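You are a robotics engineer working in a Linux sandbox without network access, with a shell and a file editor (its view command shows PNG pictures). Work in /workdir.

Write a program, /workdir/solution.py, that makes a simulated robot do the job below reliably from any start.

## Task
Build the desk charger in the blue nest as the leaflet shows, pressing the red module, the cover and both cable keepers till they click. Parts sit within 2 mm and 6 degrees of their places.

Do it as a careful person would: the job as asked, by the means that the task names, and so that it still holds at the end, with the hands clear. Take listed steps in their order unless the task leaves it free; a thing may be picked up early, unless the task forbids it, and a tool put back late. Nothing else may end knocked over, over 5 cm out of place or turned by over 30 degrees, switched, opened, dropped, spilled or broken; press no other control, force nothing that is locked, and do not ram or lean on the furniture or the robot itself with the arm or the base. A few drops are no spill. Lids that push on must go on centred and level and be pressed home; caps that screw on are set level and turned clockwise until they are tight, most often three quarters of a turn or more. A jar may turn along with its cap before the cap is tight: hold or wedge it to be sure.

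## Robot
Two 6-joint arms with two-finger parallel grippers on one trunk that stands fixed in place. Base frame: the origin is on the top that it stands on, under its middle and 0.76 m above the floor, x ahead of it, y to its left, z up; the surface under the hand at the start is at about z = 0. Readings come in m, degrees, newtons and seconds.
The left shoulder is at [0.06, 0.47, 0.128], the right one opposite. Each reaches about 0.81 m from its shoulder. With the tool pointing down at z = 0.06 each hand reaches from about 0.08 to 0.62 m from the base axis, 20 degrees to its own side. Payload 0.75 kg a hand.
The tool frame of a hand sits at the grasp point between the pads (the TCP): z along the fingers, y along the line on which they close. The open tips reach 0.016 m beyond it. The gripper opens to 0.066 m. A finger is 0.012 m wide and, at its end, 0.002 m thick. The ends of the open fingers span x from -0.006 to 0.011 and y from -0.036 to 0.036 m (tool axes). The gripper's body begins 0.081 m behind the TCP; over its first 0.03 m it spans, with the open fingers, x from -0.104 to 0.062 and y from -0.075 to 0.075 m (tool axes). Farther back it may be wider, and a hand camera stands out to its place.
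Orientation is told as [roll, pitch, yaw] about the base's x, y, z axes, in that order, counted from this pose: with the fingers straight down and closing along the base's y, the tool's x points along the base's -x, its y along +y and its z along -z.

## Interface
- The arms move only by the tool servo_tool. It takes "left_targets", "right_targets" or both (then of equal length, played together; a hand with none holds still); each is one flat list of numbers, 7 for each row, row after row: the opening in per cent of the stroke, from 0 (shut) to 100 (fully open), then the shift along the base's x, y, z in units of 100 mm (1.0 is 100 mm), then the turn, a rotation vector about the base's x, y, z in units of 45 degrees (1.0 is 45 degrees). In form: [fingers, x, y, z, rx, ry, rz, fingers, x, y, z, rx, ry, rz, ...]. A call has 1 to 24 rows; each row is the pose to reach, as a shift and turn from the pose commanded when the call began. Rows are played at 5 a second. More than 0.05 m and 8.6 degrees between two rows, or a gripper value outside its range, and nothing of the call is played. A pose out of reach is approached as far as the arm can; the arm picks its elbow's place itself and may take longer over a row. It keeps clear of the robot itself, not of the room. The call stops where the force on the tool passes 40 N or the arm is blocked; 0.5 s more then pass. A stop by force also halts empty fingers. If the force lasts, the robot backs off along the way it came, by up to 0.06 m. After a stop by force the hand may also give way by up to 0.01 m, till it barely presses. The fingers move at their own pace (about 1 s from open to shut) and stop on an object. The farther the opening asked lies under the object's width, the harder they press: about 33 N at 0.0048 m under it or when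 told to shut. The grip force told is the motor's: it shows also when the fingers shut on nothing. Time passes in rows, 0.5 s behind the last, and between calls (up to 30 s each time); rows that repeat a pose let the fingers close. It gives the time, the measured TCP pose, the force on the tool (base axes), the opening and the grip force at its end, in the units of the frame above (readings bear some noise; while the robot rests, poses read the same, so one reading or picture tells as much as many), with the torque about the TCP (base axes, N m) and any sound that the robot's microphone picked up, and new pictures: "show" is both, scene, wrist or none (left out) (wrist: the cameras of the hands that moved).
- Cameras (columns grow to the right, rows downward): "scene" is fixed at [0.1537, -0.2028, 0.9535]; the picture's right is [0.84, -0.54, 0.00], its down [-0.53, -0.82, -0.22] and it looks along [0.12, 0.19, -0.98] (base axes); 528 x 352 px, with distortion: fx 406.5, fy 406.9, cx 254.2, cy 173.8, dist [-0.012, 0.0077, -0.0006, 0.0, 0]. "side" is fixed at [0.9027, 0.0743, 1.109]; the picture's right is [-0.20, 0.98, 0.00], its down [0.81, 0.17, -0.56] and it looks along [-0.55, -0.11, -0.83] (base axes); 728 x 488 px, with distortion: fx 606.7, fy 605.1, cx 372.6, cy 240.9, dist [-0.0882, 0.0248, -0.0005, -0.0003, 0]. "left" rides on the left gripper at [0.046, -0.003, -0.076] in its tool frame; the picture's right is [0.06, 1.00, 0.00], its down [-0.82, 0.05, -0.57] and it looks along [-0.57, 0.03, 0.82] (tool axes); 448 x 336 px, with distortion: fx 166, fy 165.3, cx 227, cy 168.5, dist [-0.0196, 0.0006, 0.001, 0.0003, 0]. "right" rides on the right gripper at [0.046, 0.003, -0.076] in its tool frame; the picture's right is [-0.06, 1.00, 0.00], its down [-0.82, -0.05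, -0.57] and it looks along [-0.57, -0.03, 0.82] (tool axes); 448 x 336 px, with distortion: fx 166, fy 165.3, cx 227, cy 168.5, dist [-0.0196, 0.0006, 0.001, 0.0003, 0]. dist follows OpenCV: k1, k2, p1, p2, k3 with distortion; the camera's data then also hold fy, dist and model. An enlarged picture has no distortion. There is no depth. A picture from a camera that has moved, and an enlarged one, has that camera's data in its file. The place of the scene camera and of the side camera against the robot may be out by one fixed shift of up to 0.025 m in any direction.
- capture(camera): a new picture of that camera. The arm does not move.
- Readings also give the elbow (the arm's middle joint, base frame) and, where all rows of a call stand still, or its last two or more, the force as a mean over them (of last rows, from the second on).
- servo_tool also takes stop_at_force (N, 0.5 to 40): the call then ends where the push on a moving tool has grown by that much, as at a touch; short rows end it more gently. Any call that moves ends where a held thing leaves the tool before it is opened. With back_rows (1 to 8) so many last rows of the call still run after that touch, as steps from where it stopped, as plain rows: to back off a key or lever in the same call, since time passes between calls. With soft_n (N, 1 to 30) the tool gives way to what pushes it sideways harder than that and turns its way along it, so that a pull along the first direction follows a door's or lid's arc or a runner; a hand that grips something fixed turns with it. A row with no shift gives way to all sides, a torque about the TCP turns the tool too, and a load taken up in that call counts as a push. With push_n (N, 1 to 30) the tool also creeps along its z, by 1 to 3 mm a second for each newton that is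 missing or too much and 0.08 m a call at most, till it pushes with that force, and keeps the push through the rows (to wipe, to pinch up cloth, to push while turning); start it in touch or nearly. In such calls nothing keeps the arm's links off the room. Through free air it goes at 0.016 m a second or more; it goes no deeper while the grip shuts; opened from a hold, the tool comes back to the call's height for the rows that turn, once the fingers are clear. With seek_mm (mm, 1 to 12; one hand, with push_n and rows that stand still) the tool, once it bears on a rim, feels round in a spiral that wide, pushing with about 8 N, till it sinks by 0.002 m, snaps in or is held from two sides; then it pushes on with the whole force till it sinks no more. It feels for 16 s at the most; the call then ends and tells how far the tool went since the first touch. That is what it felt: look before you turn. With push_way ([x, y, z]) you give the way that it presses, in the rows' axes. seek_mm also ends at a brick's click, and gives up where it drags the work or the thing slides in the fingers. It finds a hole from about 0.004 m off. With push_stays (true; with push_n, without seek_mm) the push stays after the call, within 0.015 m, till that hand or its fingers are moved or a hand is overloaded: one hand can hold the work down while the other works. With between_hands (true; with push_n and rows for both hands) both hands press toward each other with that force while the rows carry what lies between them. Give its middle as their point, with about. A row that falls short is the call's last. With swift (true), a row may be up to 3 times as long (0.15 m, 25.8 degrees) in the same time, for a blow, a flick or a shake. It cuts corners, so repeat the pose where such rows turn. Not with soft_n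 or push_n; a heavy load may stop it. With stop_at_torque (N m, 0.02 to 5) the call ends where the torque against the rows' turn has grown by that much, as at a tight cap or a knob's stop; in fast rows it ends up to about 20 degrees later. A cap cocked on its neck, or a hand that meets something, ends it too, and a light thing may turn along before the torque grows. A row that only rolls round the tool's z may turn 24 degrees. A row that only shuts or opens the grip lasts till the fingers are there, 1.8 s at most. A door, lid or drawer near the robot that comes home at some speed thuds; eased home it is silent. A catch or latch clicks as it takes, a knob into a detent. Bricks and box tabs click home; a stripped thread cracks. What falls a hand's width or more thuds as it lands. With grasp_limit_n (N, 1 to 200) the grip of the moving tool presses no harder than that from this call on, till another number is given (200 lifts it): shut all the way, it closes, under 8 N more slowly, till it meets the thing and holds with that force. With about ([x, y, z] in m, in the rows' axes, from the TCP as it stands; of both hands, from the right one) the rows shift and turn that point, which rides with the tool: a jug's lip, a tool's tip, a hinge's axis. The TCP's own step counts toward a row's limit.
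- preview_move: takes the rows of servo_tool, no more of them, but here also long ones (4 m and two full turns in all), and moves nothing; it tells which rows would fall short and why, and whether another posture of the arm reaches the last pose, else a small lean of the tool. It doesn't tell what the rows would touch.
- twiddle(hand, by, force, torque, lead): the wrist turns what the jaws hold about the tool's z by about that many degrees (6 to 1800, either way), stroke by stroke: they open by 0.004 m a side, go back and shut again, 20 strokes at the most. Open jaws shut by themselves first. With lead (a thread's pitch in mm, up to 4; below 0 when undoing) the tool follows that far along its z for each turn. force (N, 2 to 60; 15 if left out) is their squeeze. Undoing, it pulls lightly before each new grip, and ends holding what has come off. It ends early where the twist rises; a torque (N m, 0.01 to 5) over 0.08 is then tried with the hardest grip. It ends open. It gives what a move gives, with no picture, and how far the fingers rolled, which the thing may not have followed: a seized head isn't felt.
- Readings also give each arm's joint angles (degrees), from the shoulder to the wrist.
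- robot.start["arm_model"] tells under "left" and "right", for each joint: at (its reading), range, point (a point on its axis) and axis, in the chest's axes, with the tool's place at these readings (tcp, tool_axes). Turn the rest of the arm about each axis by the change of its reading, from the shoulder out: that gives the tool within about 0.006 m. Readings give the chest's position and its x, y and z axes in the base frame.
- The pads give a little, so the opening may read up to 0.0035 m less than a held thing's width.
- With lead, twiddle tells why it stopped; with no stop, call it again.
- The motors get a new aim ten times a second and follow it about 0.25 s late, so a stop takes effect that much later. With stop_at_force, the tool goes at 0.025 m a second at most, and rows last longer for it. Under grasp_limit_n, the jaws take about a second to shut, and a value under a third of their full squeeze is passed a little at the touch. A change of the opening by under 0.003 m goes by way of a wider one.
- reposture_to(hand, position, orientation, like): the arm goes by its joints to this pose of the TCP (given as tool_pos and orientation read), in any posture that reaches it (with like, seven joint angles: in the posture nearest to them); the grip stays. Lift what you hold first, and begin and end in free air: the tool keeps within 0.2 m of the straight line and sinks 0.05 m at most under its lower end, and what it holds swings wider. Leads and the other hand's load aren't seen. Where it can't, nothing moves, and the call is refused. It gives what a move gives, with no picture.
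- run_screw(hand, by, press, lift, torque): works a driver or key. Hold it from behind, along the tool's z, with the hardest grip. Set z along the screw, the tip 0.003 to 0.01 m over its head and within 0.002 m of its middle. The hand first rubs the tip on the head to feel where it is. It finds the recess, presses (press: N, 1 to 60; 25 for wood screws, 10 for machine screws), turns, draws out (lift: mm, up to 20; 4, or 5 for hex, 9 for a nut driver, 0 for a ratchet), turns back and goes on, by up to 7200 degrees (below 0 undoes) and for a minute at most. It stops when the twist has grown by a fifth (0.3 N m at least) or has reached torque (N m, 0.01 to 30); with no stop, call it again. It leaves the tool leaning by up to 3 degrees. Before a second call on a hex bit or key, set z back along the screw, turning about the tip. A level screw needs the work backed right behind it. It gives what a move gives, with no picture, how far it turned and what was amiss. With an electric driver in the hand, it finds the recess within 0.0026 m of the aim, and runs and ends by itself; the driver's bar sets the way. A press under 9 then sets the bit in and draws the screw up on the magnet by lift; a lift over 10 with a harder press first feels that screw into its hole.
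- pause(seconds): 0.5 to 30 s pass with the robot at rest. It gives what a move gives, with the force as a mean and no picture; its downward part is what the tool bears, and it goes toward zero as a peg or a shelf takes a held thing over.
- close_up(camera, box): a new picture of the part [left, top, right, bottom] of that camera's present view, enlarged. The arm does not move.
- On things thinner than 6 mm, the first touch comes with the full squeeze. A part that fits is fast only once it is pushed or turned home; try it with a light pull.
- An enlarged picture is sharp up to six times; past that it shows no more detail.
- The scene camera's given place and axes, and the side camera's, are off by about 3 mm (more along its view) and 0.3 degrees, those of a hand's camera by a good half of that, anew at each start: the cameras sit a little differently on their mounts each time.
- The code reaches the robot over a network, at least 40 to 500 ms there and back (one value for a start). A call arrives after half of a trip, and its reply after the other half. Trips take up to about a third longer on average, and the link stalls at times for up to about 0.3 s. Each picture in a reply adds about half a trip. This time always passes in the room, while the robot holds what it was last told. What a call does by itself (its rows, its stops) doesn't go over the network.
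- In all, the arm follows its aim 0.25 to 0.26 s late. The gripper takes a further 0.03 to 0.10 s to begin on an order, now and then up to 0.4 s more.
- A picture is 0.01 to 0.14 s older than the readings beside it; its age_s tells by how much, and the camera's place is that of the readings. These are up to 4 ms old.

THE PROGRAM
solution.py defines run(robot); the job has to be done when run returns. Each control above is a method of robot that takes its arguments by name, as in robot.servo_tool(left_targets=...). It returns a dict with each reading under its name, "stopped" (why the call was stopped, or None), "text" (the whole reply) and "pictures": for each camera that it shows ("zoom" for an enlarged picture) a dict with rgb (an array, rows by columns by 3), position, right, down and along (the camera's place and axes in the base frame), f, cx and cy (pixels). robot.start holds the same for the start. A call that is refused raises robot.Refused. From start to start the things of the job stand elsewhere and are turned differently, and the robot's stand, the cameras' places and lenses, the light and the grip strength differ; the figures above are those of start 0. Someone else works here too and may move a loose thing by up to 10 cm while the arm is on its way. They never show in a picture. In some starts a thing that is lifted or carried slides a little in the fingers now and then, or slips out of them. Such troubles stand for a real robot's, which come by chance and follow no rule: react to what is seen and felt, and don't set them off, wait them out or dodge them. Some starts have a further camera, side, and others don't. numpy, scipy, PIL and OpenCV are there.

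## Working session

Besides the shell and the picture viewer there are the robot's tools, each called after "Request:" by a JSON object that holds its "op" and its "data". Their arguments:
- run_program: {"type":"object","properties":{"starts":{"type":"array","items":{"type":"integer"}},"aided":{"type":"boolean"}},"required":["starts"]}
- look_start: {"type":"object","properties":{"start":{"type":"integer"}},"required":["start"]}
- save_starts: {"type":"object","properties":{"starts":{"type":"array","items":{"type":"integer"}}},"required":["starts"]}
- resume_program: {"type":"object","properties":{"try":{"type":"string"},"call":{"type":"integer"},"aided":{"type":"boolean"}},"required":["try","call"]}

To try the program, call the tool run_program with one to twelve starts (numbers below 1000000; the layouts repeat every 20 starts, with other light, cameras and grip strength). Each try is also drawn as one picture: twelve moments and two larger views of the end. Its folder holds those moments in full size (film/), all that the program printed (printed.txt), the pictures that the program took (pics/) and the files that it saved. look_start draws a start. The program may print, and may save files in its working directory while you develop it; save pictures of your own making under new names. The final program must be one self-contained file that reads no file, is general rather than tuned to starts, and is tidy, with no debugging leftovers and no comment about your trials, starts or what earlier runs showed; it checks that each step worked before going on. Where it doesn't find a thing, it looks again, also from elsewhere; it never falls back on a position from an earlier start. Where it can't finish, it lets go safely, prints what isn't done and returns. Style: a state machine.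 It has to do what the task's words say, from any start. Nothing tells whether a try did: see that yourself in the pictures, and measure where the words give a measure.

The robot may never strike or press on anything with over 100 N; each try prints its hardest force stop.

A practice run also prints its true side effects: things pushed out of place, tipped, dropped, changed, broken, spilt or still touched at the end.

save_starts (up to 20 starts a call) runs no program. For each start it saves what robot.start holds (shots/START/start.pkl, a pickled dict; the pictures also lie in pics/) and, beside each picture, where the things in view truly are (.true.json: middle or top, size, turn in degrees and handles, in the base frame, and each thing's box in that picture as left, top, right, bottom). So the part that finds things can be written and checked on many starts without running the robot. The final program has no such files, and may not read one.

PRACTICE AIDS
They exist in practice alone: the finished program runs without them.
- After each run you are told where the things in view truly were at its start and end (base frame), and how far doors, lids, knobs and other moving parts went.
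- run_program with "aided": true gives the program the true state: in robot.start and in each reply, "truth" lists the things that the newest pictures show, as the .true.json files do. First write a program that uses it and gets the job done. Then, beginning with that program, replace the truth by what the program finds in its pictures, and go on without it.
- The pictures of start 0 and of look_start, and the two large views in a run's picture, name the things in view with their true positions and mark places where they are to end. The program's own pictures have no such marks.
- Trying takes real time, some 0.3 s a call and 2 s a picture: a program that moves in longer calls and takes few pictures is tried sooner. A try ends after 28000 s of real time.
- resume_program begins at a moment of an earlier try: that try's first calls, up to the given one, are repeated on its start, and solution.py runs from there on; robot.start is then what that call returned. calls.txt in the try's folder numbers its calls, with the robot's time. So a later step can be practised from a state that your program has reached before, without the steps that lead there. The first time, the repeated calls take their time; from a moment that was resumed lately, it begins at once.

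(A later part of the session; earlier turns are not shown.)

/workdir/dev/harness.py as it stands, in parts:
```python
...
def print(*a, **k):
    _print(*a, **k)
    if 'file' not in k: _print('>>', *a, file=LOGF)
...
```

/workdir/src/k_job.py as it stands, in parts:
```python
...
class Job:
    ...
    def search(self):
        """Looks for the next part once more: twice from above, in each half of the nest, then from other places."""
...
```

```bash
cd /workdir && cat > dev/end040.py <<'EOF'
import numpy as np
# nest, housing, board, inlet, blue, orange, cooler, guide, module, cover, keeper, keeper : x y z turn (from the run's reply)
D={
1056:"175 -26 11 -96;175 -26 26 84;175 -27 33 84;170 -75 33 85;167 23 33 85;193 21 33 85;175 -28 33 -96;174 0 36 77;176 -14 35 -97;175 -26 42 85;174 -34 57 85;172 -58 57 84",
1057:"170 -55 11 -96;170 -54 26 84;170 -54 33 84;165 -103 33 84;162 -5 33 84;188 -7 33 84;170 -55 33 -97;169 -27 36 -9;172 -41 35 -97;170 -54 42 84;170 -62 57 84;167 -86 57 84",
1058:"180 58 11 -158;180 58 26 22;179 58 33 22;134 40 33 22;220 88 33 21;230 64 33 21;178 58 33 -158;203 71 36 7;191 62 35 -159;180 58 42 22;172 55 57 22;150 46 57 22",
1059:"202 98 11 -111;202 97 26 -111;202 97 33 -111;219 143 33 -111;197 47 33 -111;172 56 33 -111;202 98 33 69;196 71 36 161;197 85 35 69;202 97 42 -111;214 127 57 69;205 105 57 -111",
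1062:"191 -14 11 -95;191 -15 26 85;191 -15 33 85;186 -63 33 85;183 35 33 85;208 33 33 84;191 -16 33 -95;189 12 36 112;192 -2 35 -95;191 -15 42 84;190 -23 57 85;188 -47 57 84",
1063:"170 -93 11 160;170 -93 26 -20;170 -93 33 -20;124 -76 33 -20;220 -97 33 -20;212 -122 33 -20;169 -92 33 160;197 -98 36 178;182 -97 35 -20;170 -93 42 -19;140 -82 57 -20;163 -90 57 -20",
1064:"184 -34 11 -159;184 -33 26 21;185 -33 33 20;139 -50 33 21;225 -4 33 21;234 -28 33 21;184 -34 33 -160;208 -20 36 22;197 -29 35 -160;184 -33 42 21;154 -45 57 21;177 -36 57 21",
1065:"188 -106 11 -112;188 -107 26 68;188 -107 33 67;170 -152 33 68;194 -57 33 68;218 -67 33 68;188 -108 33 -113;195 -80 36 -75;193 -95 35 -113;188 -107 42 68;176 -137 57 68;185 -115 57 -112",
1066:"188 125 11 29;188 125 26 30;188 125 33 29;146 101 33 30;224 161 33 29;237 138 33 29;187 125 33 -151;209 142 36 45;199 132 35 -151;188 125 42 30;181 121 57 30;160 109 57 29",
1067:"179 -134 11 105;179 -133 26 -75;179 -133 33 -75;167 -86 33 -75;204 -177 33 -75;179 -184 33 -75;179 -132 33 105;190 -158 36 77;182 -146 35 -75;179 -133 42 -75;177 -126 57 -75;171 -102 57 105",
1068:"186 89 11 20;186 89 26 20;186 89 33 20;141 72 33 20;228 118 33 20;237 94 33 20;186 89 33 -160;210 103 36 -9;198 94 35 -161;186 89 42 20;179 86 57 20;156 78 57 21",
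1069:"182 48 11 -84;182 48 26 -84;182 48 33 -84;177 97 33 -85;199 1 33 -84;173 -2 33 -84;182 49 33 96;189 22 36 -80;183 35 35 96;182 48 42 -85;181 56 57 95;179 80 57 -85"}
names='housing board inlet blue orange cooler guide module cover keeper keeper'.split()
want=[(0,0,26,180),(0,0,33,360),(-48.6,0,33,360),(48.6,13.1,33,360),(48.6,-13.1,33,360),(-1,0,33,180),(27,4,36,0),(13,0,35,180),(0,0,42,360),(-8,0,57,180),(-32,0,57,180)]
for s,t in D.items():
    P=np.array([[float(v) for v in r.split()] for r in t.split(';')]); n,h=P[0],P[1]
    a=np.radians(h[3]); R=np.array([[np.cos(a),np.sin(a)],[-np.sin(a),np.cos(a)]])
    L=[np.r_[R@(p[:2]-(n if i==0 else h)[:2]),p[2],p[3]-(n if i==0 else h)[3]] for i,p in enumerate(P[1:])]
    if L[-1][0]>L[-2][0]: L[-1],L[-2]=L[-2],L[-1]
    e=[np.linalg.norm(l[:3]-w[:3]) for l,w in zip(L,want)]
    d=[abs((l[3]+w[3]/2)%w[3]-w[3]/2) if w[3] else 0 for l,w in zip(L,want)]
    print(s,'worst %.1f mm (%s), %.0f deg'%(max(e),names[int(np.argmax(e))],max(d)))
EOF
python dev/end040.py; ls runs/040_start1067/pics | grep png | awk 'NR>115' | tr '\n' ' '; echo; awk '$1>=330 && $1<=470' runs/040_start1067/calls.txt | awk '{printf "%s:%s:%s ", $1,$2,substr($4,1,1)}'
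```

```text
1056 worst 1.3 mm (guide), 1 deg
1057 worst 1.0 mm (housing), 1 deg
1058 worst 1.4 mm (module), 1 deg
1059 worst 1.0 mm (housing), 0 deg
1062 worst 1.0 mm (housing), 1 deg
1063 worst 0.8 mm (orange), 1 deg
1064 worst 1.1 mm (cooler), 1 deg
1065 worst 1.0 mm (housing), 1 deg
1066 worst 0.6 mm (blue), 1 deg
1067 worst 1.0 mm (housing), 0 deg
1068 worst 1.1 mm (orange), 1 deg
1069 worst 1.1 mm (blue), 1 deg
406_zoom.png 407_zoom.png 410_zoom.png 412_zoom.png 414_zoom.png 416_zoom.png 418_zoom.png 427_zoom.png 429_zoom.png 431_zoom.png 435_zoom.png 444_zoom.png 445_zoom.png 446_zoom.png 447_zoom.png 448_zoom.png 449_zoom.png 450_zoom.png 451_zoom.png 452_zoom.png 453_zoom.png 454_zoom.png 455_zoom.png 457_zoom.png 459_zoom.png 462_zoom.png 464_zoom.png 467_zoom.png 473_zoom.png 475_zoom.png 477_zoom.png 483_zoom.png 490_zoom.png 492_zoom.png 494_zoom.png 496_zoom.png 498_zoom.png 501_zoom.png 511_zoom.png 513_zoom.png 515_zoom.png 517_zoom.png 520_zoom.png 534_zoom.png 536_zoom.png 539_zoom.png 543_zoom.png 546_zoom.png 551_zoom.png 561_zoom.png 563_zoom.png 565_zoom.png 577_zoom.png 579_zoom.png 581_zoom.png 583_zoom.png 586_zoom.png 597_zoom.png 600_zoom.png 602_zoom.png 613_zoom.png 615_zoom.png 617_zoom.png 
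330:759.0:s 331:760.6:s 332:762.3:s 333:764.4:s 334:766.3:s 335:766.7:c 336:771.4:s 337:771.8:c 338:774.6:s 339:775.0:c 340:778.4:s 341:782.2:s 342:782.6:c 343:785.2:s 344:787.3:s 345:788.8:s 346:790.5:s 347:792.8:s 348:794.8:s 349:799.8:s 350:802.9:s 351:803.2:c 352:803.9:c 353:804.5:c 354:805.1:c 355:805.7:c 356:806.4:c 357:807.0:c 358:807.6:c 359:808.2:c 360:808.8:c 361:809.5:c 362:810.1:c 363:816.2:s 364:816.6:c 365:820.5:s 366:820.9:c 367:824.1:s 368:824.5:c 369:829.0:s 370:829.4:c 371:832.8:s 372:833.2:c 373:835.7:s 374:838.2:s 375:839.8:s 376:841.3:s 377:842.9:s 378:844.8:s 379:847.2:s 380:849.2:s 381:849.5:c 382:854.4:s 383:854.8:c 384:857.6:s 385:858.0:c 386:861.5:s 387:865.2:s 388:865.5:c 389:868.4:s 390:870.4:s 391:872.0:s 392:873.7:s 393:876.0:s 394:878.1:s 395:883.0:s 396:886.1:s 397:886.5:c 398:887.1:c 399:887.7:c 400:888.4:c 401:889.0:c 402:889.6:c 403:890.2:c 404:890.9:c 405:891.5:c 406:892.0:c 407:892.7:c 408:893.3:c 409:899.1:s 410:899.6:c 411:903.4:s 412:903.8:c 413:907.0:s 414:907.4:c 415:911.9:s 416:912.3:c 417:918.6:s 418:921.2:s 419:921.7:c 420:924.4:s 421:926.9:s 422:928.7:s 423:930.8:s 424:932.8:s 425:933.2:c 426:937.9:s 427:938.3:c 428:941.0:s 429:941.4:c 430:943.5:s 431:945.0:s 432:947.7:s 433:950.5:s 434:952.4:s 435:952.9:c 436:955.0:s 437:957.1:s 438:959.5:s 439:961.5:s 440:963.3:s 441:963.7:c 442:967.0:s 443:967.5:c 444:970.1:s 445:970.5:c 446:974.2:s 447:974.7:c 448:978.9:s 449:979.4:c 450:985.9:s 451:990.2:s 452:990.6:c 453:992.8:s 454:995.6:s 455:997.1:s 456:998.7:s 457:1000.2:s 458:1002.3:s 459:1004.4:s 460:1006.4:s 461:1006.8:c 462:1010.6:s 463:1011.1:c 464:1013.5:s 465:1013.9:c 466:1017.1:s 467:1017.5:c 468:1020.6:s 469:1022.5:s 470:1022.9:c 
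```

```bash
cd /workdir && python - <<'EOF'
import glob,cv2,numpy as np,os
fs=sorted(glob.glob('runs/040_start1067/pics/*.png'))
ns=[int(os.path.basename(f)[:3]) for f in fs]
i=ns.index(396); j=ns.index(444); k=ns.index(494)
sel=[fs[i-2],fs[i-1],fs[j-2],fs[j-1],fs[k-4],fs[k-3],fs[k-6],fs[k-5]]
ims=[]
for f in sel:
    im=cv2.imread(f); im=cv2.resize(im,(448,336)); cv2.putText(im,os.path.basename(f),(5,18),0,0.6,(0,255,255),2); ims.append(im)
cv2.imwrite('dev/look_1067_blue.png',np.vstack([np.hstack(ims[:4]),np.hstack(ims[4:])]))
EOF
grep -n "def track_work" -A32 src/j_bench.py; grep -n "def track(" -A36 src/j_bench.py
```

```text
187:    def track_work(self, view):
188-        """Corrects the belief about the nest and the large parts in it, and tells if they were seen."""
189-        lengths = {thing: self.showing(view, thing) for thing in self.work() if thing.kind.model.size > 60}
190-        seen = False
191-        for thing in sorted(lengths, key=lengths.get, reverse=True):
192-            if lengths[thing] > 90 and not (thing.kind is BOARD and 'top cover' in self.fitted):
193-                slack = sliding(2, 1.5) if not seen and lengths[thing] > 0.6 * max(lengths.values()) else None
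194-                seen |= (seen or slack is not None) and self.track(view, thing, slack, along=self.work())
195-        return seen
196-
197-    def adopt(self, thing, views, sightings):
198-        """Starts the belief about a thing afresh from its sightings in the latest views."""
199-        model = thing.kind.model
200-        thing.local = sightings[-1].T
201-        self.belief.admit(thing, spread(30, 10))
202-        for view, seen in zip(views, sightings):
203-            T, _, info = fit(model, seen.T, [view], (1.0,), (seen.T, np.diag(1 / spread(1, 2) ** 2)))
204-            info = tempered(info + np.diag(1 / spread(5, 5) ** 2), model, T, view.camera[:3, 3])
205-            if view is not views[-1]:
206-                info = np.linalg.solve(np.eye(6) + info @ np.diag(spread(1.2, 0.5) ** 2), info)
207-            self.belief.relate(thing, view.source, view.source.pose @ inv(views[-1].camera) @ T, info)
208-        self.ground(thing)
209-
210-    def ground(self, thing, tolerance=(3.0, 9.0)):
211-        """Takes in that a thing lies flat on the table, if it seems to."""
212-        kind, T = thing.kind, thing.pose
213-        up = max((twin[:3, :3] @ axis for twin in kind.twins for axis in kind.rests), key=lambda axis: T[2, :3] @ axis)
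214-        if kind is GUIDE and abs(up[2]) < 0.5:
215-            up = unit(T[2, :3] * (1, 1, 0))
216-        flat = kind.resting(aligning(T[:3, :3] @ up, Z) @ T[:3, :3], thing.middle, 0)
217-        miss = gap(flat, T)
218-        if abs(miss[2]) < tolerance[0] and np.linalg.norm(miss[3:]) < tolerance[1]:
219-            tilt = 0.03 if kind in (NEST, TRAY) else 2.0 if kind is GUIDE and up[2] > 0.5 else 0.7
143:    def track(self, view, thing, slack=None, need=0.4, along=()):
144-        """Corrects the belief by a view of a thing, and tells if it was seen.
145-
146-        It may have moved by about the slack, and then the things in along have moved with it.
147-        """
148-        belief, camera, model = self.belief, view.source, thing.kind.model
149-        need *= thing.kind.contrast if thing.holder else 1
150-        self.shade(view, thing)
151-
152-        def sighted(*slack):
153-            T, support, info = belief.sight(view, camera, thing, *slack)
154-            return support, T, tempered(info, model, T, view.camera[:3, 3])
155-
156-        def merit(support, T, info):
157-            return support - 0.06 - 0.01 * belief.surprise(thing, camera, T, info, slack) ** 2
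158-
159-        found = sighted()
160-        if slack is not None:
161-            wider = sighted(slack)
162-            if merit(*wider) > found[0]:
163-                found = wider
164-        support, T, info = found
165-        if support < need:
166-            return False
167-        if belief.surprise(thing, camera, T, info) > 4.5:
168-            if slack is None:
169-                return False
170-            firm = 4 * np.linalg.inv(belief.doubt(thing, camera, spread(0.05, 0.05)))
171-            unmoved = fit(model, thing.pose, [view], (1.6, 1.0), (thing.pose, firm))[1]
172-            if unmoved > merit(*found):
173-                return unmoved >= need
174-            belief.loosen(list(dict.fromkeys([thing, *along])), slack)
175-        belief.relate(thing, camera, T, info)
176-        return True
177-
178-    def showing(self, view, thing):
179-        """The length of the thing's edges that the view shows."""
```

View /workdir/dev/look_1067_blue.png

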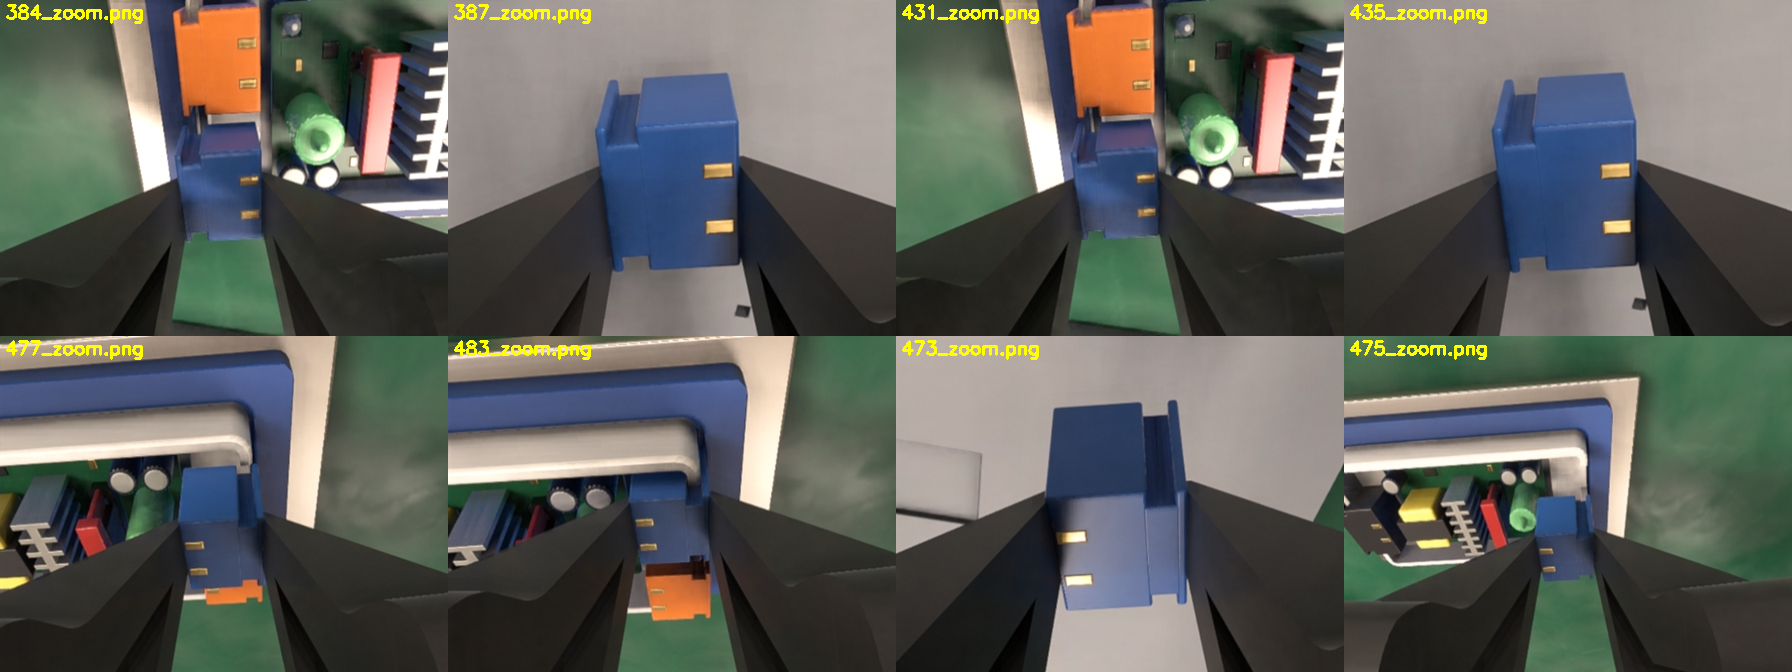

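```bash
cd /workdir && cat src/h_plan.py | sed -n 1,290p
```

```text
# ---------------------------------------------------------------- room to move

def rim(x, y, z, spacing):
    """Points round a level rectangle."""
    xs, ys = (np.linspace(a, b, int(abs(b - a) / spacing) + 2) for a, b in (x, y))
    return [(u, v, z) for u in xs for v in ys if u in x or v in y]


@functools.lru_cache(maxsize=None)
def finger_points(opening):
    """Points on both fingers' ends, in the tool frame."""
    points = []
    for back in (0, 2.5, 5, 8, 12, 17, 23, 30):
        x, y = (-2.2 - 0.367 * back, 7.9 + 0.192 * back), (0.1 * back, 1.7 + 0.442 * back)
        points += rim(x, y, 16 - back, 4 + 0.25 * back)
    points = np.array(points) + (0, opening / 2, 0)
    return np.vstack([points, points * (1, -1, 1)]).astype(np.float32)


@functools.lru_cache(maxsize=None)
def body_points(opening):
    """Points on the fingers' roots, the gripper, its camera and the wrist."""
    half = opening / 2
    points = rim((-18, 16), (-half - 20, half + 20), -24, 14) + rim((-26, 22), (-half - 26, half + 26), -42, 14)
    points += rim((-34, 33), (-half - 28, half + 28), -62, 16) + rim((-22, 27), (-75, 75), -76, 16)
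    points += rim((32, 62), (-24, 24), -68, 14) + rim((32, 64), (-24, 24), -92, 14)
    points += rim((-104, -30), (-25, 25), -91, 16) + rim((-116, 40), (-25, 25), -112, 24)
    points += rim((-116, 40), (-35, 35), -148, 24) + rim((-40, 40), (-40, 40), -220, 40)
    return np.array(points, np.float32)


def hand_points(opening):
    return np.vstack([finger_points(opening)[::3], body_points(opening)])


class Room:
    """How high the known things stand over each square millimetre of the table, and how high the clutter may."""

    CORNER, SHAPE = np.array([-150, -600]), (850, 1200)
    LEVELS = (0, TRAY_TOP, NEST_FLOOR + 7, NEST_FLOOR + 20, NEST_FLOOR + 36)

    def __init__(self, tray, things, clutter):
        self.heights = np.zeros(self.SHAPE, np.float32)
        self.fill(apply(tray.pose, tray.kind.model.hull), TRAY_TOP)
        self.clutter = clutter.copy()
        for thing in things:
            self.draw(thing)
            if thing.kind is GUIDE and tilt_of(thing.pose) < 20:  # it tips at a touch, so the fingers keep off it
                cv2.circle(self.clutter, self.cells(thing.middle)[::-1].tolist(), 7, float(thing.middle[2] + 10), -1)
        self.far, self.side = apply(tray.pose, tray.kind.model.hull)[:, 0].max(), tray.middle[1]
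        self.grown = {}

    def lower(self, depth):
        self.heights -= depth
        self.grown.clear()

    @classmethod
    def cells(cls, points):
        return np.clip((points[..., :2] - cls.CORNER).astype(np.int32), 0, np.array(cls.SHAPE, np.int32) - 1)

    def fill(self, points, height):
        cv2.fillConvexPoly(self.heights, cv2.convexHull(self.cells(points)[:, ::-1].copy()), height)

    def draw(self, thing):
        """Raises the heights to a thing's surface."""
        points = apply(thing.pose, np.vstack([thing.kind.model.skin, thing.kind.model.point]))
        cells = self.cells(points)
        low, high = cells.min(0), cells.max(0) + 1
        patch = np.zeros(high - low + 8, np.float32)
        np.maximum.at(patch, tuple((cells - low + 4).T), points[:, 2].astype(np.float32))
        gaps = np.ones((1 + 2 * round(thing.kind.spacing * 1.4),) * 2)
        area = self.heights[low[0]:high[0], low[1]:high[1]]
        np.maximum(area, cv2.morphologyEx(patch, cv2.MORPH_CLOSE, gaps)[4:-4, 4:-4], out=area)

    def height(self, points, margin=0, wary=False):
        """The greatest height within the margin of each point; if wary, with the clutter."""
        if (margin, wary) not in self.grown:
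            heights, disc = self.heights, cv2.getStructuringElement(cv2.MORPH_ELLIPSE, (2 * margin + 1,) * 2)
            if wary:
                heights = np.where(self.clutter > 0, np.maximum(heights, self.clutter), heights)
            self.grown[margin, wary] = cv2.dilate(heights, disc)
        cells = self.cells(points)
        return self.grown[margin, wary][cells[..., 0], cells[..., 1]]

    def floors(self, place, reach):
        """The levels on which a thing near the place may lie."""
        around = place[:2] + np.vstack([circle(0, 0, share * reach, 8) for share in (1, 0.6, 0.3)])
        return sorted({min(self.LEVELS, key=lambda level: abs(level - height)) for height in self.height(around)})

    def buries(self, model, T):
        """Whether a thing in this pose would be sunk into what is there."""
        points = apply(T, model.skin[::3])
        return np.mean(points[:, 2] < self.height(points) - max(5, 0.075 * model.size)) > 0.12

    def bears(self, model, T):
        """Whether a thing could be at rest in this pose: neither buried nor hovering."""
        points = apply(T, model.skin[::3])
        over = points[:, 2] - self.height(points)
        lowest = points[:, 2] < points[:, 2].min() + 7
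        return over.min() < 6 and np.mean(over[lowest] < 11) > 0.3 and not self.buries(model, T)

    def fence(self, points):
        """How far points are from the pole, from the leaflet behind the tray and from the feeder to its right."""
        x, y, z = np.moveaxis(points, -1, 0)
        pole = np.hypot(x, y) - 58
        leaflet = self.far + 54 + 0.48 * z - x
        feeder = np.maximum(y - self.side + 415, 340 - x)
        return np.minimum.reduce([pole, leaflet, feeder])

    def clearance(self, world, margin, wary=False):
        """For each row of points, how far its lowest is over what stands there."""
        return (world[..., 2] - self.height(world, margin, wary)).min(-1)

    def intrusion(self, world):
        """For each row of points, the share that is where clutter may be."""
        return (world[..., 2] < self.height(world, 1, True)).mean(-1)

    def cost(self, tools, openings):
        """The cost of having the gripper at each of these poses, with each of the openings in turn."""
        body = placed(tools, body_points(max(openings)))
        known, wary = self.clearance(body, 5), self.clearance(body, 5, True)
        clear = (known > 4) & (self.fence(body).min(1) > 0)
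        cost = np.where(clear, np.clip(1 - wary / 15, 0, 1) + 6 * (wary < 2), np.inf)
        cost += 200 * self.intrusion(body)
        for opening in openings:
            fit_so_far = np.flatnonzero(np.isfinite(cost))
            fingers = placed(tools[fit_so_far], finger_points(opening))
            known = self.clearance(fingers, 1)
            wary, roomy = self.clearance(fingers, 1, True), self.clearance(fingers, 3, True)
            clear = (known > 0.2) & (self.fence(fingers).min(1) > -5)
            extra = 0.3 * np.clip(1 - known / 3, 0, 1) + 0.4 * (roomy < 0) + np.clip(-wary, 0, 3) * 3
            cost[fit_so_far] += np.where(clear, (extra + 60 * self.intrusion(fingers)) / len(openings), np.inf)
        return cost


def placed(poses, points):
    """The points as they lie for each pose."""
    poses = poses.astype(np.float32)
    return points @ np.swapaxes(poses[:, :3, :3], 1, 2) + poses[:, None, :3, 3]


def route(arm, goal, room, load=()):
    """Joint readings that lead to the goal's, well over all that is in the way; load is points on what is carried."""
    opening = round(max(arm.width, arm.opening))
    points = np.vstack([hand_points(opening), np.reshape(load, (-1, 3))]).astype(np.float32)
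    between = [arm.folded(70)] if (abs(arm.joints[0]) > 110) != (abs(goal[0]) > 110) else []
    options = []
    for rises in sorted(itertools.product((0, 2, 4, 7, 10, 14, 20), repeat=2), key=sum):
        first, last = (q - (0, rise, 0, 0, 0, 0) for q, rise in zip((arm.joints, goal), rises))
        corners = [first, *between, last]
        fine = np.vstack([np.linspace(a, b, int(np.abs(b - a).max() / 1.5) + 2) for a, b in zip(corners, corners[1:])])
        world = placed(arm.true_pose(fine), points)
        fence, over = room.fence(world).min(1), room.clearance(world, 10, True)
        spare = min(over.min() - 16, fence.min() - min(fence[0] - 2, fence[-1] - 2, 10))
        options.append((spare, [first] * 3 * bool(rises[0]) + between + [last] * 3 * bool(rises[1]) + [goal]))
        if spare >= 0:
            break
    return max(options, key=lambda option: option[0])[1]


# ---------------------------------------------------------------- choosing grasps

class Grasps:
    """The ways to hold one kind of thing: the tool's poses in its frame, the widths and the costs."""

    def __init__(self, kind):
        pad = np.array([(x, 0, z) for x in np.linspace(-1.7, 7.4, 10) for z in np.linspace(7.5, 15.5, 9)])
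        at_tip = pad[:, 2] > 13
        poses, widths, areas, costs = [], [], [], []
        for axis, (low, high, patches, *risk) in kind.faces.items():
            closing, others = np.eye(3)[axis], np.delete(np.arange(3), axis)
            anchors = np.array(kind.anchors, float)
            anchors[:, axis] = (low + high) / 2
            aims = list(itertools.product(np.unique(anchors, axis=0), np.arange(-6, 6.1, 1.5), (-3, 0, 3)))
            for side, swing in itertools.product(SIDES, range(0, 360, 15)):
                approach = rot(closing * swing) @ np.eye(3)[others[1]]
                R = np.c_[np.cross(side * closing, approach), side * closing, approach]
                for anchor, along, across in aims:
                    T = pose(R, anchor + R @ ((across, 0, along) - TIP))
                    u, v = apply(T, pad)[:, others].T
                    on = np.any([(u > u0) & (u < u1) & (v > v0) & (v < v1) for u0, u1, v0, v1 in patches], axis=0)
                    if on[at_tip].sum() >= 5:
                        off_centre = abs(across) + 6 - along + max(np.linalg.norm(anchor - anchors[0]) - 3, 0)
                        poses.append(T)
                        widths.append(high - low)
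                        costs.append(0.05 * off_centre + sum(risk))
                        areas.append(on.sum() + on[at_tip].sum())
        area = np.array(areas) / max(areas)
        keep = area > 0.3
        self.poses, self.widths = np.array(poses)[keep], np.array(widths)[keep]
        self.costs = (4 * (1 - area) ** 2 + costs)[keep]
        self.kind = kind

    def costs_at(self, arm, T, room, spare, seated=False):
        """For each grasp, the cost of using it on the thing at T, and the tool's pose for that.

        spare: how much wider than the thing the fingers are to open there.
        seated: the thing is to be fitted there, so the hand's camera has to look down on it.
        """
        costs, tools = np.full(len(self.poses), np.inf), np.zeros_like(self.poses)
        for twin in self.kind.twins:
            options = T @ twin @ self.poses
            lean = np.degrees(np.arccos(np.clip(-options[:, 2, 2], -1, 1)))
            slant = np.degrees(np.arccos(options[:, 2, :3] @ unit(arm.mount[:3, 3] - TIP)))
            cost = (lean / 45) ** 2 * (0.5 + 3 * seated) + seated * (np.maximum(slant - 35, 0) / 35) ** 2
            cost = np.where(lean < 62, cost, np.inf)
            upright = np.flatnonzero(np.isfinite(cost))
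            cost[upright] += np.maximum(arm.strain(options[upright]), arm.strain(shift(0, 0, 25) @ options[upright]))
            for aside in PEEKS if seated and self.kind in SHELLS else ():
                peeking = shift(*T[:3, :3] @ (0, aside, 45)) @ options[upright]
                cost[upright] += np.minimum(arm.strain(peeking), 4) / len(PEEKS)
            for width in np.unique(self.widths):
                open_to = np.flatnonzero((cost < costs) & (self.widths == width))
                if len(open_to):
                    cost[open_to] += room.cost(options[open_to], (round(width), round(min(width + spare, Arm.STROKE))))
            better = cost < costs
            costs[better], tools[better] = cost[better], options[better]
        return costs, tools


@functools.lru_cache(maxsize=None)
def grasps_of(kind):
    return Grasps(kind)


PICK_SPARE, SEAT_SPARE = 9, 5
PEEKS = 0, 50, -50  # how far aside a large part is held, so that the hand's camera sees its seat

# One move of a part: grip is the tool's pose in the part's frame, width the part's between the fingers,
# goal the part's pose at the end, and final whether that is its seat or a stop on the way.
Plan = collections.namedtuple('Plan', 'cost arm grip width spare goal final')


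def free_spots(room, kind, near):
    """Places on the bare table where a part may be put down, if possible near the given ones."""
    grid = np.stack(np.mgrid[150:330:10, -260:261:10], -1).reshape(-1, 2)
    taken = ((room.heights > room.heights.min() + 1) | (room.clutter > 0)).astype(np.uint8)
    cells = room.cells(grid)
    space = cv2.distanceTransform(1 - taken, cv2.DIST_L2, 5)[cells[:, 0], cells[:, 1]] - kind.model.size / 2
    spots = []
    for wish in near:
        merit = np.minimum(space, 55) - 0.15 * np.linalg.norm(grid - wish[:2], axis=1) - 200 * (space < 8)
        if all(np.linalg.norm(grid[merit.argmax()] - spot) > 40 for spot in spots):
            spots.append(grid[merit.argmax()])
    return spots


def table_stops(room, kind, near):
    """Poses in which a part may be put down on the bare table."""
    return [kind.resting(R, spot, 0) for spot in free_spots(room, kind, [*near, np.array([240, 0])])
            for R in lying_ways(kind, 30, kind.stands)]


def plan_transfer(arms, kind, start, seats, room, spare=PICK_SPARE, penalties=lambda arm, tools: 0, toll=1.5):
    """The cheapest next move of a part towards one of its seats, or None.

    Where no grasp suits both the start and a seat, the move is to a stop on the table, for a new grasp.
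    penalties(arm, tools) adds to the cost of taking the part with the tool at these poses; toll is that of a stop.
    """
    grasps = grasps_of(kind)
    picks, onward = {}, {}
    for arm in arms:
        costs, tools = grasps.costs_at(arm, start, room, spare)
        picks[arm] = costs + grasps.costs + penalties(arm, tools), tools
        onward[arm] = [(*grasps.costs_at(arm, seat, room, min(spare, SEAT_SPARE), seated=True), True) for seat in seats]

    def cheapest():
        options = []
        for arm, (pick, tools) in picks.items():
            for costs, goals, final in onward[arm]:
                k = (pick + costs).argmin()
                options.append(Plan(pick[k] + costs[k], arm, inv(start) @ tools[k], grasps.widths[k], spare,
                                    goals[k] @ inv(tools[k]) @ start, final))
        return min(options, key=lambda plan: plan.cost)

    if cheapest().cost > 2.5:
        stops = table_stops(room, kind, [start[:3, 3], seats[0][:3, 3]])
        tables = {arm: [grasps.costs_at(arm, T, room, PICK_SPARE) for T in stops] for arm in arms}
        handling = {arm: np.array([costs for costs, _ in tables[arm]]) for arm in arms}
        rest = {arm: np.min([costs for costs, _, _ in onward[arm]], axis=0) for arm in arms}
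        for _ in range(3):
            from_stop = toll + np.min([(handling[arm] + grasps.costs + rest[arm]).min(1) for arm in arms], axis=0)
            rest = {arm: np.minimum(rest[arm], (handling[arm] + from_stop[:, None]).min(0)) for arm in arms}
        for arm in arms:
            onward[arm] += [(costs + later, goals, False) for (costs, goals), later in zip(tables[arm], from_stop)]
    plan = cheapest()
    return plan if np.isfinite(plan.cost) else None
```

```bash
cd /workdir && ls runs/039_start1054 | head -30; n=$(grep -n "in the way" runs/039_start1054/log.txt | head -1 | cut -d: -f1); sed -n "$((n-28)),$((n+62))p" runs/039_start1054/log.txt | cut -c1-230; echo; grep -h -o "cost [0-9.]*" runs/03[4569]_*/log.txt | awk '{print $2}' | sort -g | tail -25 | tr '\n' ' '; grep -h -o "cost [0-9.]*" runs/03[4569]_*/log.txt | wc -l; sed -n 1,60p dev/t_plan2.py
```

```text
calls.txt
film
film.png
log.txt
moves.txt
pics
printed.txt
rec.bin
solution.py
v
     mv 206 l free to [174.35 -39.1   72.69] miss [ 0.05  0.45 -0.01] F [ 0.   2.1 -0.9] w 34.9
STATE 206 cooling block check t=486 real=939
     mv 207 l free to [171.67 -21.22  86.14] miss [0.62 1.24 0.68] F [-0.3  3.  -1.9] w 65.9
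   track 0208 BOARD OK sup [0.59 0.6 ] inn [-0.5  -0.32  0.89 -0.19  0.1   0.08] z 1.7
   track 0208 HOUSING OK sup [0.62] inn [-0.72  0.24  0.66  0.23  0.86  0.17] z 3.3
   track 0208 NEST OK sup [0.53] inn [ 0.28 -0.63 -0.61 -0.27 -0.25 -0.17] z 2.9
   track 0208 COOLER OK sup [0.8  0.79] inn [-0.14  0.11  0.01 -0.3   0.57 -0.35] z 0.5
     mv 209 l free to [164.23 -55.38  93.91] miss [-1.5  -0.57  1.62] F [ 0.1  1.3 -1.1] w 65.9
   track 0210 BOARD OK sup [0.57 0.57] inn [ 0.36 -0.85  0.37 -0.26  0.24 -0.07] z 1.7
   track 0210 HOUSING OK sup [0.7] inn [-0.01 -0.07  0.26 -0.25  0.22 -0.05] z 1.3
   track 0210 NEST NO sup [0.7] inn [ 0.65  1.46 -0.83 -0.46 -0.14 -0.02] z 5.1
   track 0210 COOLER OK sup [0.72 0.73] inn [-0.08  0.14 -0.12 -0.31  0.27  0.15] z 0.6
   misfit [-0.29  0.   -0.28  0.09  0.47 -0.22]
STATE 210 cooling block accept t=493 real=952
STATE 210 red module find t=493 real=952
     mv 211 l free to [363.33 206.56  62.59] miss [ 0.65 -1.61  0.9 ] F [-1.4  1.1 -0.5] w 65.9
     mv 213 l free to [354.18 198.67  55.42] miss [ 0.82 -0.54 -0.93] F [ 1.3 -0.6  0. ] w 65.9
   adopt 0214 MODULE [347.03 216.67  -0.25] yaw -104.1 tilt 84.0 sup [0.7  0.81] z [ 0.15 -0.58]
   misfit [-291.99   93.2   -35.5    13.24  -83.09   12.22]
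STATE 214 red module choose t=504 real=968
   plan 81.90 left w 26 stage lean 24/30 tip [ 2.6 -0.  16.5] goal [211.   210.     2.95]
STATE 214 red module pick t=504 real=970
     mv 216 l free to [345.88 228.43  51.82] miss [ 0.16 -2.58  3.49] F [ 1.  -0.9  3.3] w 35.2
   track 0217 MODULE OK sup [0.81 0.81] inn [-0.78  0.88  1.62 -2.3   0.87 -0.35] z 2.8
     mv 218 l free to [347.31 225.84  49.45] miss [ 1.37 -6.04 16.65] F [-11.    6.6  21.8] w 35.7
     mv 219 l free to [347.48 225.72  49.44] miss [ 1.53 -6.16 16.63] F [-9.8  6.4 23.9] w 36.0
     mv 220 l free to [347.58 225.7   49.44] miss [ 1.63 -6.17 16.64] F [-6.1  5.4 24. ] w 35.8
     mv 221 l free to [347.74 225.67  49.33] miss [ 1.79 -6.2  16.53] F [-5.8  5.  24. ] w 36.0
>> red module: something is in the way of the fingers
STATE 221 red module recover t=525 real=999
     mv 222 l cont to [347.38 225.55  79.48] miss [-0.36 -0.12  0.16] F [ 0.4 -2.2  1.5] w 35.2
STATE 222 red module review t=528 real=1002
   anchor 223 left [ 0.5  -0.2   0.1  -0.1  -0.09  0.15]
     mv 225 l free to [-107.65  359.7   200.01] miss [-0.55 -1.14  0.36] F [-2.7 -1.5  2.2] w 35.2
   track top TRAY OK sup [0.69] inn [-0.89  0.66  4.55  0.12 -0.16 -0.08] z 1.9
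   nest [172.3  -50.88  10.46] moved [ 0.52 -0.78  0.08  0.01 -0.01  0.12]
     mv 238 r free to [167.18 -76.38 173.58] miss [-1.16 -0.57 -1.11] F [-1.8 -4.3 -3.2] w 66.1
   nest [172.29 -50.64  10.44] moved [-0.    0.24 -0.02  0.    0.   -0.02]
STATE 239 red module inspect t=552 real=1043
     mv 240 r free to [169.94 -59.94  98.83] miss [-0.94  0.69  0.53] F [-0.7  0.4 -1. ] w 66.1
   track 0241 HOUSING OK sup [0.67 0.67] inn [-0.03  1.26  0.26  0.19  0.07 -0.07] z 1.7
   track 0241 NEST OK sup [0.79] inn [ 0.13  0.9  -0.52  0.24  0.25 -0.03] z 2.7
   track 0241 BOARD OK sup [0.55] inn [ 0.03 -0.34  0.36 -0.12  0.12  0.01] z 0.9
   track 0241 HOUSING OK sup [0.66 0.63] inn [-0.   -0.06  0.09 -0.02 -0.05  0.03] z 0.3
   misfit [ 0.31  0.18  0.23 -0.08  0.03  0.04]
   track 0241 BOARD OK sup [0.55 0.55] inn [-0.02 -0.21  0.36 -0.14  0.12  0.03] z 0.7
   misfit [-0.27  0.06 -0.18  0.09  0.02 -0.35]
   track 0241 GUIDE OK sup [0.52 0.58] inn [ 0.18  1.05 -2.2  -2.39 -0.33  1.73] z 1.6
   misfit [ 0.09 -0.49  0.11  0.11  0.26 -0.42]
   track 0241 COOLER OK sup [0.62 0.61] inn [-0.09  0.21 -0.28  0.03 -0.14  0.45] z 1.1
   misfit [-0.27  0.09 -0.14 -0.01  0.13 -0.04]
STATE 241 red module find t=555 real=1049
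     mv 242 r free to [-114.83 -368.46  202.07] miss [-0.19  1.    0.5 ] F [0.8 1.1 0.5] w 66.1
     mv 244 l free to [342.22 212.25  58.13] miss [-2.18  1.24 -1.23] F [-4.7  4.6 -2.6] w 66.0
     mv 247 l free to [361.38 207.93  57.26] miss [-0.98  0.55 -0.77] F [-1.   1.  -1.7] w 66.0
   adopt 0248 MODULE [346.14 218.05   2.8 ] yaw 153.3 tilt 90.5 sup [0.69 0.69] z [ 1.87 -0.24]
   misfit [-293.     91.96  -32.57   13.48  -89.64   11.83]
STATE 248 red module choose t=580 real=1083
   plan 26.32 left w 26 stage lean 15/15 tip [-0.78 -0.   12.1 ] goal [211.   210.     2.95]
STATE 248 red module pick t=580 real=1084
     mv 250 l free to [344.35 217.93  49.89] miss [-0.98 -0.02 -0.33] F [-2.3  2.5 -1.2] w 35.2
   track 0251 MODULE OK sup [0.72 0.71] inn [ 0.33 -0.99  0.12 -3.01  0.67 -0.15] z 3.3
     mv 252 l free to [346.06 217.47  33.89] miss [ 0.19 -0.16 -0.16] F [ 2.6 -2.6 -1. ] w 35.2
     mv 253 l free to [346.46 217.52  18.16] miss [ 0.38 -0.11  0.1 ] F [-1.6  2.1 -2.3] w 35.2
     mv 255 l cont to [345.81 217.44  31.06] miss [ 0.31 -0.38  0.71] F [ 2.3 -3.  -1.5] w 25.0
     mv 256 l free to [345.96 217.18  53.33] miss [ 0.15 -0.26  0.27] F [ 2.6 -3.1 -0.9] w 25.0
   track 0257 MODULE OK sup [0.67 0.68] inn [-0.2   0.92 -0.97 -0.03  0.31 -0.32] z 1.6
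STATE 257 red module carry t=602 real=1118
     mv 260 l free to [202.16 209.61  44.63] miss [ 1.71 -0.35 -0.31] F [ 2.8 -3.3 -0.6] w 25.0
STATE 260 red module put_down t=615 real=1140
   track 0261 MODULE OK sup [0.49 0.51] inn [-0.97 -0.11 -1.24 -1.    0.28  0.72] z 1.4
     mv 262 l cont to [200.39 210.62  23.02] miss [-0.19  0.64 -0.11] F [-1.  -0.2 -2.4] w 25.0
     mv 263 l cont to [199.96 211.21  19.25] miss [-0.62  1.22  1.12] F [ 3.2 -3.   5. ] w 25.0
     mv 264 l cont to [200.24 210.89  19.34] miss [ 0.28 -0.32  0.09] F [ 1.2 -1.4  0.2] w 25.0
     mv 266 l cont to [200.31 212.06  31.79] miss [-0.29  0.41  0.4 ] F [ 0.9 -2.3 -1.2] w 34.9
     mv 267 l free to [200.54 212.43  48.68] miss [0.23 0.37 0.89] F [ 0.7 -2.5  0.3] w 34.9
STATE 267 red module find t=628 real=1160
     mv 268 l free to [205.7  208.04  62.02] miss [0.66 0.02 0.04] F [ 3.  -4.4  0.3] w 65.9
     mv 270 l free to [176.48 219.15  57.14] miss [0.23 1.01 0.23] F [0.5 2.7 1.9] w 65.9
   adopt 0271 MODULE [200.38 209.25   2.87] yaw 130.2 tilt 90.4 sup [0.62 0.67] z [2.9  1.42]
   misfit [243.59  45.34 -32.6  -57.47 -76.38 -56.52]
STATE 271 red module choose t=634 real=1171
   plan 6.10 left w 26 final lean 45/45 tip [ 2.12 -0.   17.12] goal [175.51 -37.25  24.67]
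STATE 271 red module pick t=634 real=1174
     mv 273 l free to [185.22 211.24  48.48] miss [ 0.33  1.66 -1.77] F [-1.2 -3.3 -2.5] w 35.0
   track 0274 MODULE OK sup [0.79 0.79] inn [ 0.19  0.69  1.03  0.07  1.36 -0.28] z 2.8
     mv 275 l free to [185.06 210.19  33.51] miss [-0.07  0.26 -1.02] F [-0.5 -4.7 -4.4] w 35.0
     mv 276 l free to [185.04 209.81  18.3 ] miss [-0.1  -0.02 -0.24] F [ 0.5 -1.6 -3.5] w 35.0
     mv 278 l cont to [184.63 208.25  31.71] miss [-0.48 -1.67  1.24] F [-0.4 -1.5 -1.2] w 25.0
     mv 279 l free to [184.49 208.49  54.45] miss [-0.14  0.23  0.74] F [-0.2 -0.1 -1.2] w 25.0
   track 0280 MODULE OK sup [0.67 0.75] inn [-0.58 -0.11  0.43 -0.47  0.27 -0.7 ] z 1.1

0
exec(open('/workdir/dev/rep.py').read())
A=[Arm(FR,s) for s in ('left','right')]
def layout(n):
    out,cl=pickle.load(open('/workdir/dev/lay%d.pkl'%n,'rb')); th=[]
    for name,T,t in out:
        k=KINDS[name]; mid=apply(T,k.model.middle)
        if t['tilt']<3 and tilt_of(T)>3:
            if tilt_of(T)>135: T=T@k.flips[0]
            T=pose(aligning(T[:3,2],Z)@T[:3,:3]); T=shift(*(mid-apply(T,k.model.middle)))@T
        th.append(Thing(k,T))
    return th,cl.astype(np.float32)
def chain(th,cl,part,seats):
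    out=[]; T=part.pose
    for _ in range(5):
        room=Room(th[0],[t for t in th[1:] if t is not part],cl)
        for low in range(4):
            p=plan_transfer(A,part.kind,T,seats,room)
            if p: break
            room.lower(1.2)
        if p is None: out.append('NONE'); break
        out.append('%.1f%s%d/%d'%(p.cost,p.arm.side[0],180-tilt_of(T@p.grip),180-tilt_of(p.goal@p.grip))+('z%d'%apply(p.grip,TIP)[2] if part.kind is MODULE else '')); T=p.goal
        if p.final: break
    return '>'.join(out)
if __name__=='__main__':
  which=sys.argv[1].split(',')
  for n in map(int,sys.argv[2:]):
    for twin in (0,1):
        th,cl=layout(n); base={'nest':th[1].pose@NEST.twins[twin]}; left=th[2:]; row=[]
        for st in STEPS:
            part=next(t for t in left if t.kind is st.kind); left.remove(part); seat=base[st.base]@st.seat
            if NM[id(st.kind)] in which or which==['all']: row.append(NM[id(st.kind)][:3]+' '+chain(th,cl,part,[seat]))
            part.local=base[st.name]=seat
        print(n,'nest %d,%d yaw %d'%(*th[1].middle[:2],yaw_of(base['nest'])),' | '.join(row),flush=True)
```

```bash
cd /workdir && sed -n 210,228p src/j_bench.py; grep -n "ground(" src/*.py; grep -n "^def gap" -A6 src/a_geom.py; grep -n "def assume" -A22 src/g_belief.py; echo; grep -H "   plan " runs/03[34569]_*/log.txt | awk '{print $3,$1,$6,$7,$9}' | sort -g | tail -22; grep -h "   plan " runs/03[34569]_*/log.txt | wc -l; python - <<'EOF'
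import glob,re,collections
low={'MODULE':2.95,'COOLER':5,'GUIDE':6,'KEEPER':7,'INLET':9,'BLUE_PORT':9,'ORANGE_PORT':9,'BOARD':10.6,'HOUSING':10,'COVER':9}
n=0
for f in sorted(glob.glob('runs/03[34569]_*/log.txt')):
    for l in open(f):
        m=re.search(r'adopt \d+ (\w+) \[([^\]]*)\].*tilt (\S+)',l)
        if m and m[1] in low:
            n+=1; z=float(m[2].split()[2])
            if z<low[m[1]]-1.2: print(f[5:18],l.strip()[:130])
print(n)
EOF
```

```text
    def ground(self, thing, tolerance=(3.0, 9.0)):
        """Takes in that a thing lies flat on the table, if it seems to."""
        kind, T = thing.kind, thing.pose
        up = max((twin[:3, :3] @ axis for twin in kind.twins for axis in kind.rests), key=lambda axis: T[2, :3] @ axis)
        if kind is GUIDE and abs(up[2]) < 0.5:
            up = unit(T[2, :3] * (1, 1, 0))
        flat = kind.resting(aligning(T[:3, :3] @ up, Z) @ T[:3, :3], thing.middle, 0)
        miss = gap(flat, T)
        if abs(miss[2]) < tolerance[0] and np.linalg.norm(miss[3:]) < tolerance[1]:
            tilt = 0.03 if kind in (NEST, TRAY) else 2.0 if kind is GUIDE and up[2] > 0.5 else 0.7
            self.belief.assume(thing, WORLD, flat, (ANY, ANY, 0.15, tilt, tilt, ANY))

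    def balance(self, view):
        """Learns a camera's colour cast from the grey tray, and returns the view without it."""
        self.shade(view, self.tray)
        top = apply(self.tray.pose, TRAY.model.skin[TRAY.model.skin_normal[:, 2] > 0.9][::20])
        pixels = view.project(top[view.free(top)])[0]
        if len(pixels) < 50:
            return view
src/j_bench.py:208:        self.ground(thing)
src/j_bench.py:210:    def ground(self, thing, tolerance=(3.0, 9.0)):
src/j_bench.py:280:        self.ground(nest, (40, 15))
src/j_bench.py:338:        self.ground(fixture, (60, 15))
77:def gap(A, B):
78-    """The step that nudges B onto A."""
79-    return np.r_[A[:3, 3] - B[:3, 3], rotvec(A[:3, :3] @ B[:3, :3].T)]
80-
81-
82-def lever(arm):
83-    """Turns a step about one point into the same motion told about a point that far from it."""
127:    def assume(self, thing, other, T, spread):
128-        """As relate, with a standard deviation for each of the other's axes."""
129-        axes = both(other.pose)
130-        self.relate(thing, other, T, axes @ np.diag(1 / np.square(spread)) @ axes.T)
131-
132-    def loosen(self, things, spread, centre=None):
133-        """Allows that the things have moved together by about that much, by default round the first one's middle."""
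134-        G = np.zeros((len(self.P), 6))
135-        if centre is None:
136-            centre = apply(things[0].local, things[0].kind.model.middle)
137-        for thing in things:
138-            G[thing.slot] = lever(thing.local[:3, 3] - centre) * spread
139-        self.P += G @ G.T
140-
141-    def age(self, arm):
142-        """Lets the part of the arm's error that changes with posture fade as the arm moves."""
143-        kept = np.exp(-np.linalg.norm(arm.joints - arm.noted) / 60)
144-        rows = np.arange(len(self.P))[arm.slot][arm.PASSING]
145-        arm.error[arm.PASSING] *= kept
146-        self.P[rows] *= kept
147-        self.P[:, rows] *= kept
148-        self.P[rows, rows] += (1 - kept ** 2) * arm.SPREAD[arm.PASSING] ** 2
149-        arm.noted = arm.joints

8.64 runs/039_start1052/log.txt: 26 stage 14/15
8.66 runs/034_start1012/log.txt: 26 stage 14/15
8.70 runs/039_start1047/log.txt: 22 stage 23/45
8.71 runs/035_start1032/log.txt: 26 stage 14/15
9.02 runs/035_start1018/log.txt: 26 stage 1/0
9.17 runs/035_start1033/log.txt: 26 stage 0/0
9.19 runs/033_start1009/log.txt: 26 stage 14/15
9.30 runs/039_start1049/log.txt: 26 stage 15/15
9.45 runs/035_start1018/log.txt: 30 stage 30/30
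9.68 runs/035_start1021/log.txt: 26 stage 14/15
9.69 runs/033_start1001/log.txt: 26 stage 14/15
10.04 runs/034_start1018/log.txt: 30 stage 30/30
10.20 runs/034_start1021/log.txt: 26 stage 14/15
11.16 runs/034_start1014/log.txt: 26 stage 32/30
12.25 runs/035_start1018/log.txt: 26 stage 1/0
12.40 runs/034_start1018/log.txt: 26 stage 0/0
13.64 runs/033_start1005/log.txt: 22 stage 15/15
13.75 runs/035_start1025/log.txt: 22 stage 0/0
15.07 runs/035_start1029/log.txt: 26 stage 14/15
16.44 runs/035_start1028/log.txt: 26 stage 15/15
26.32 runs/039_start1054/log.txt: 26 stage 15/15
81.90 runs/039_start1054/log.txt: 26 stage 24/30
661
034_start1015 adopt 0210 MODULE [199.83 242.65   0.27] yaw -12.6 tilt 88.2 sup [0.75 0.64] z [ 1.28 -0.89]
035_start1025 adopt 0235 MODULE [200.61  48.14   0.02] yaw -91.0 tilt 89.2 sup [0.68 0.68] z [ 0.76 -0.71]
039_start1051 adopt 0209 MODULE [213.38 249.42   0.01] yaw 124.4 tilt 89.2 sup [0.72 0.66] z [ 0.96 -0.93]
039_start1054 adopt 0214 MODULE [347.03 216.67  -0.25] yaw -104.1 tilt 84.0 sup [0.7  0.81] z [ 0.15 -0.58]
039_start1061 adopt 0406 BLUE_PORT [ 505.75 -142.49    7.4 ] yaw 176.0 tilt 0.5 sup [0.71 0.74] z [6.82 7.56]
661
```

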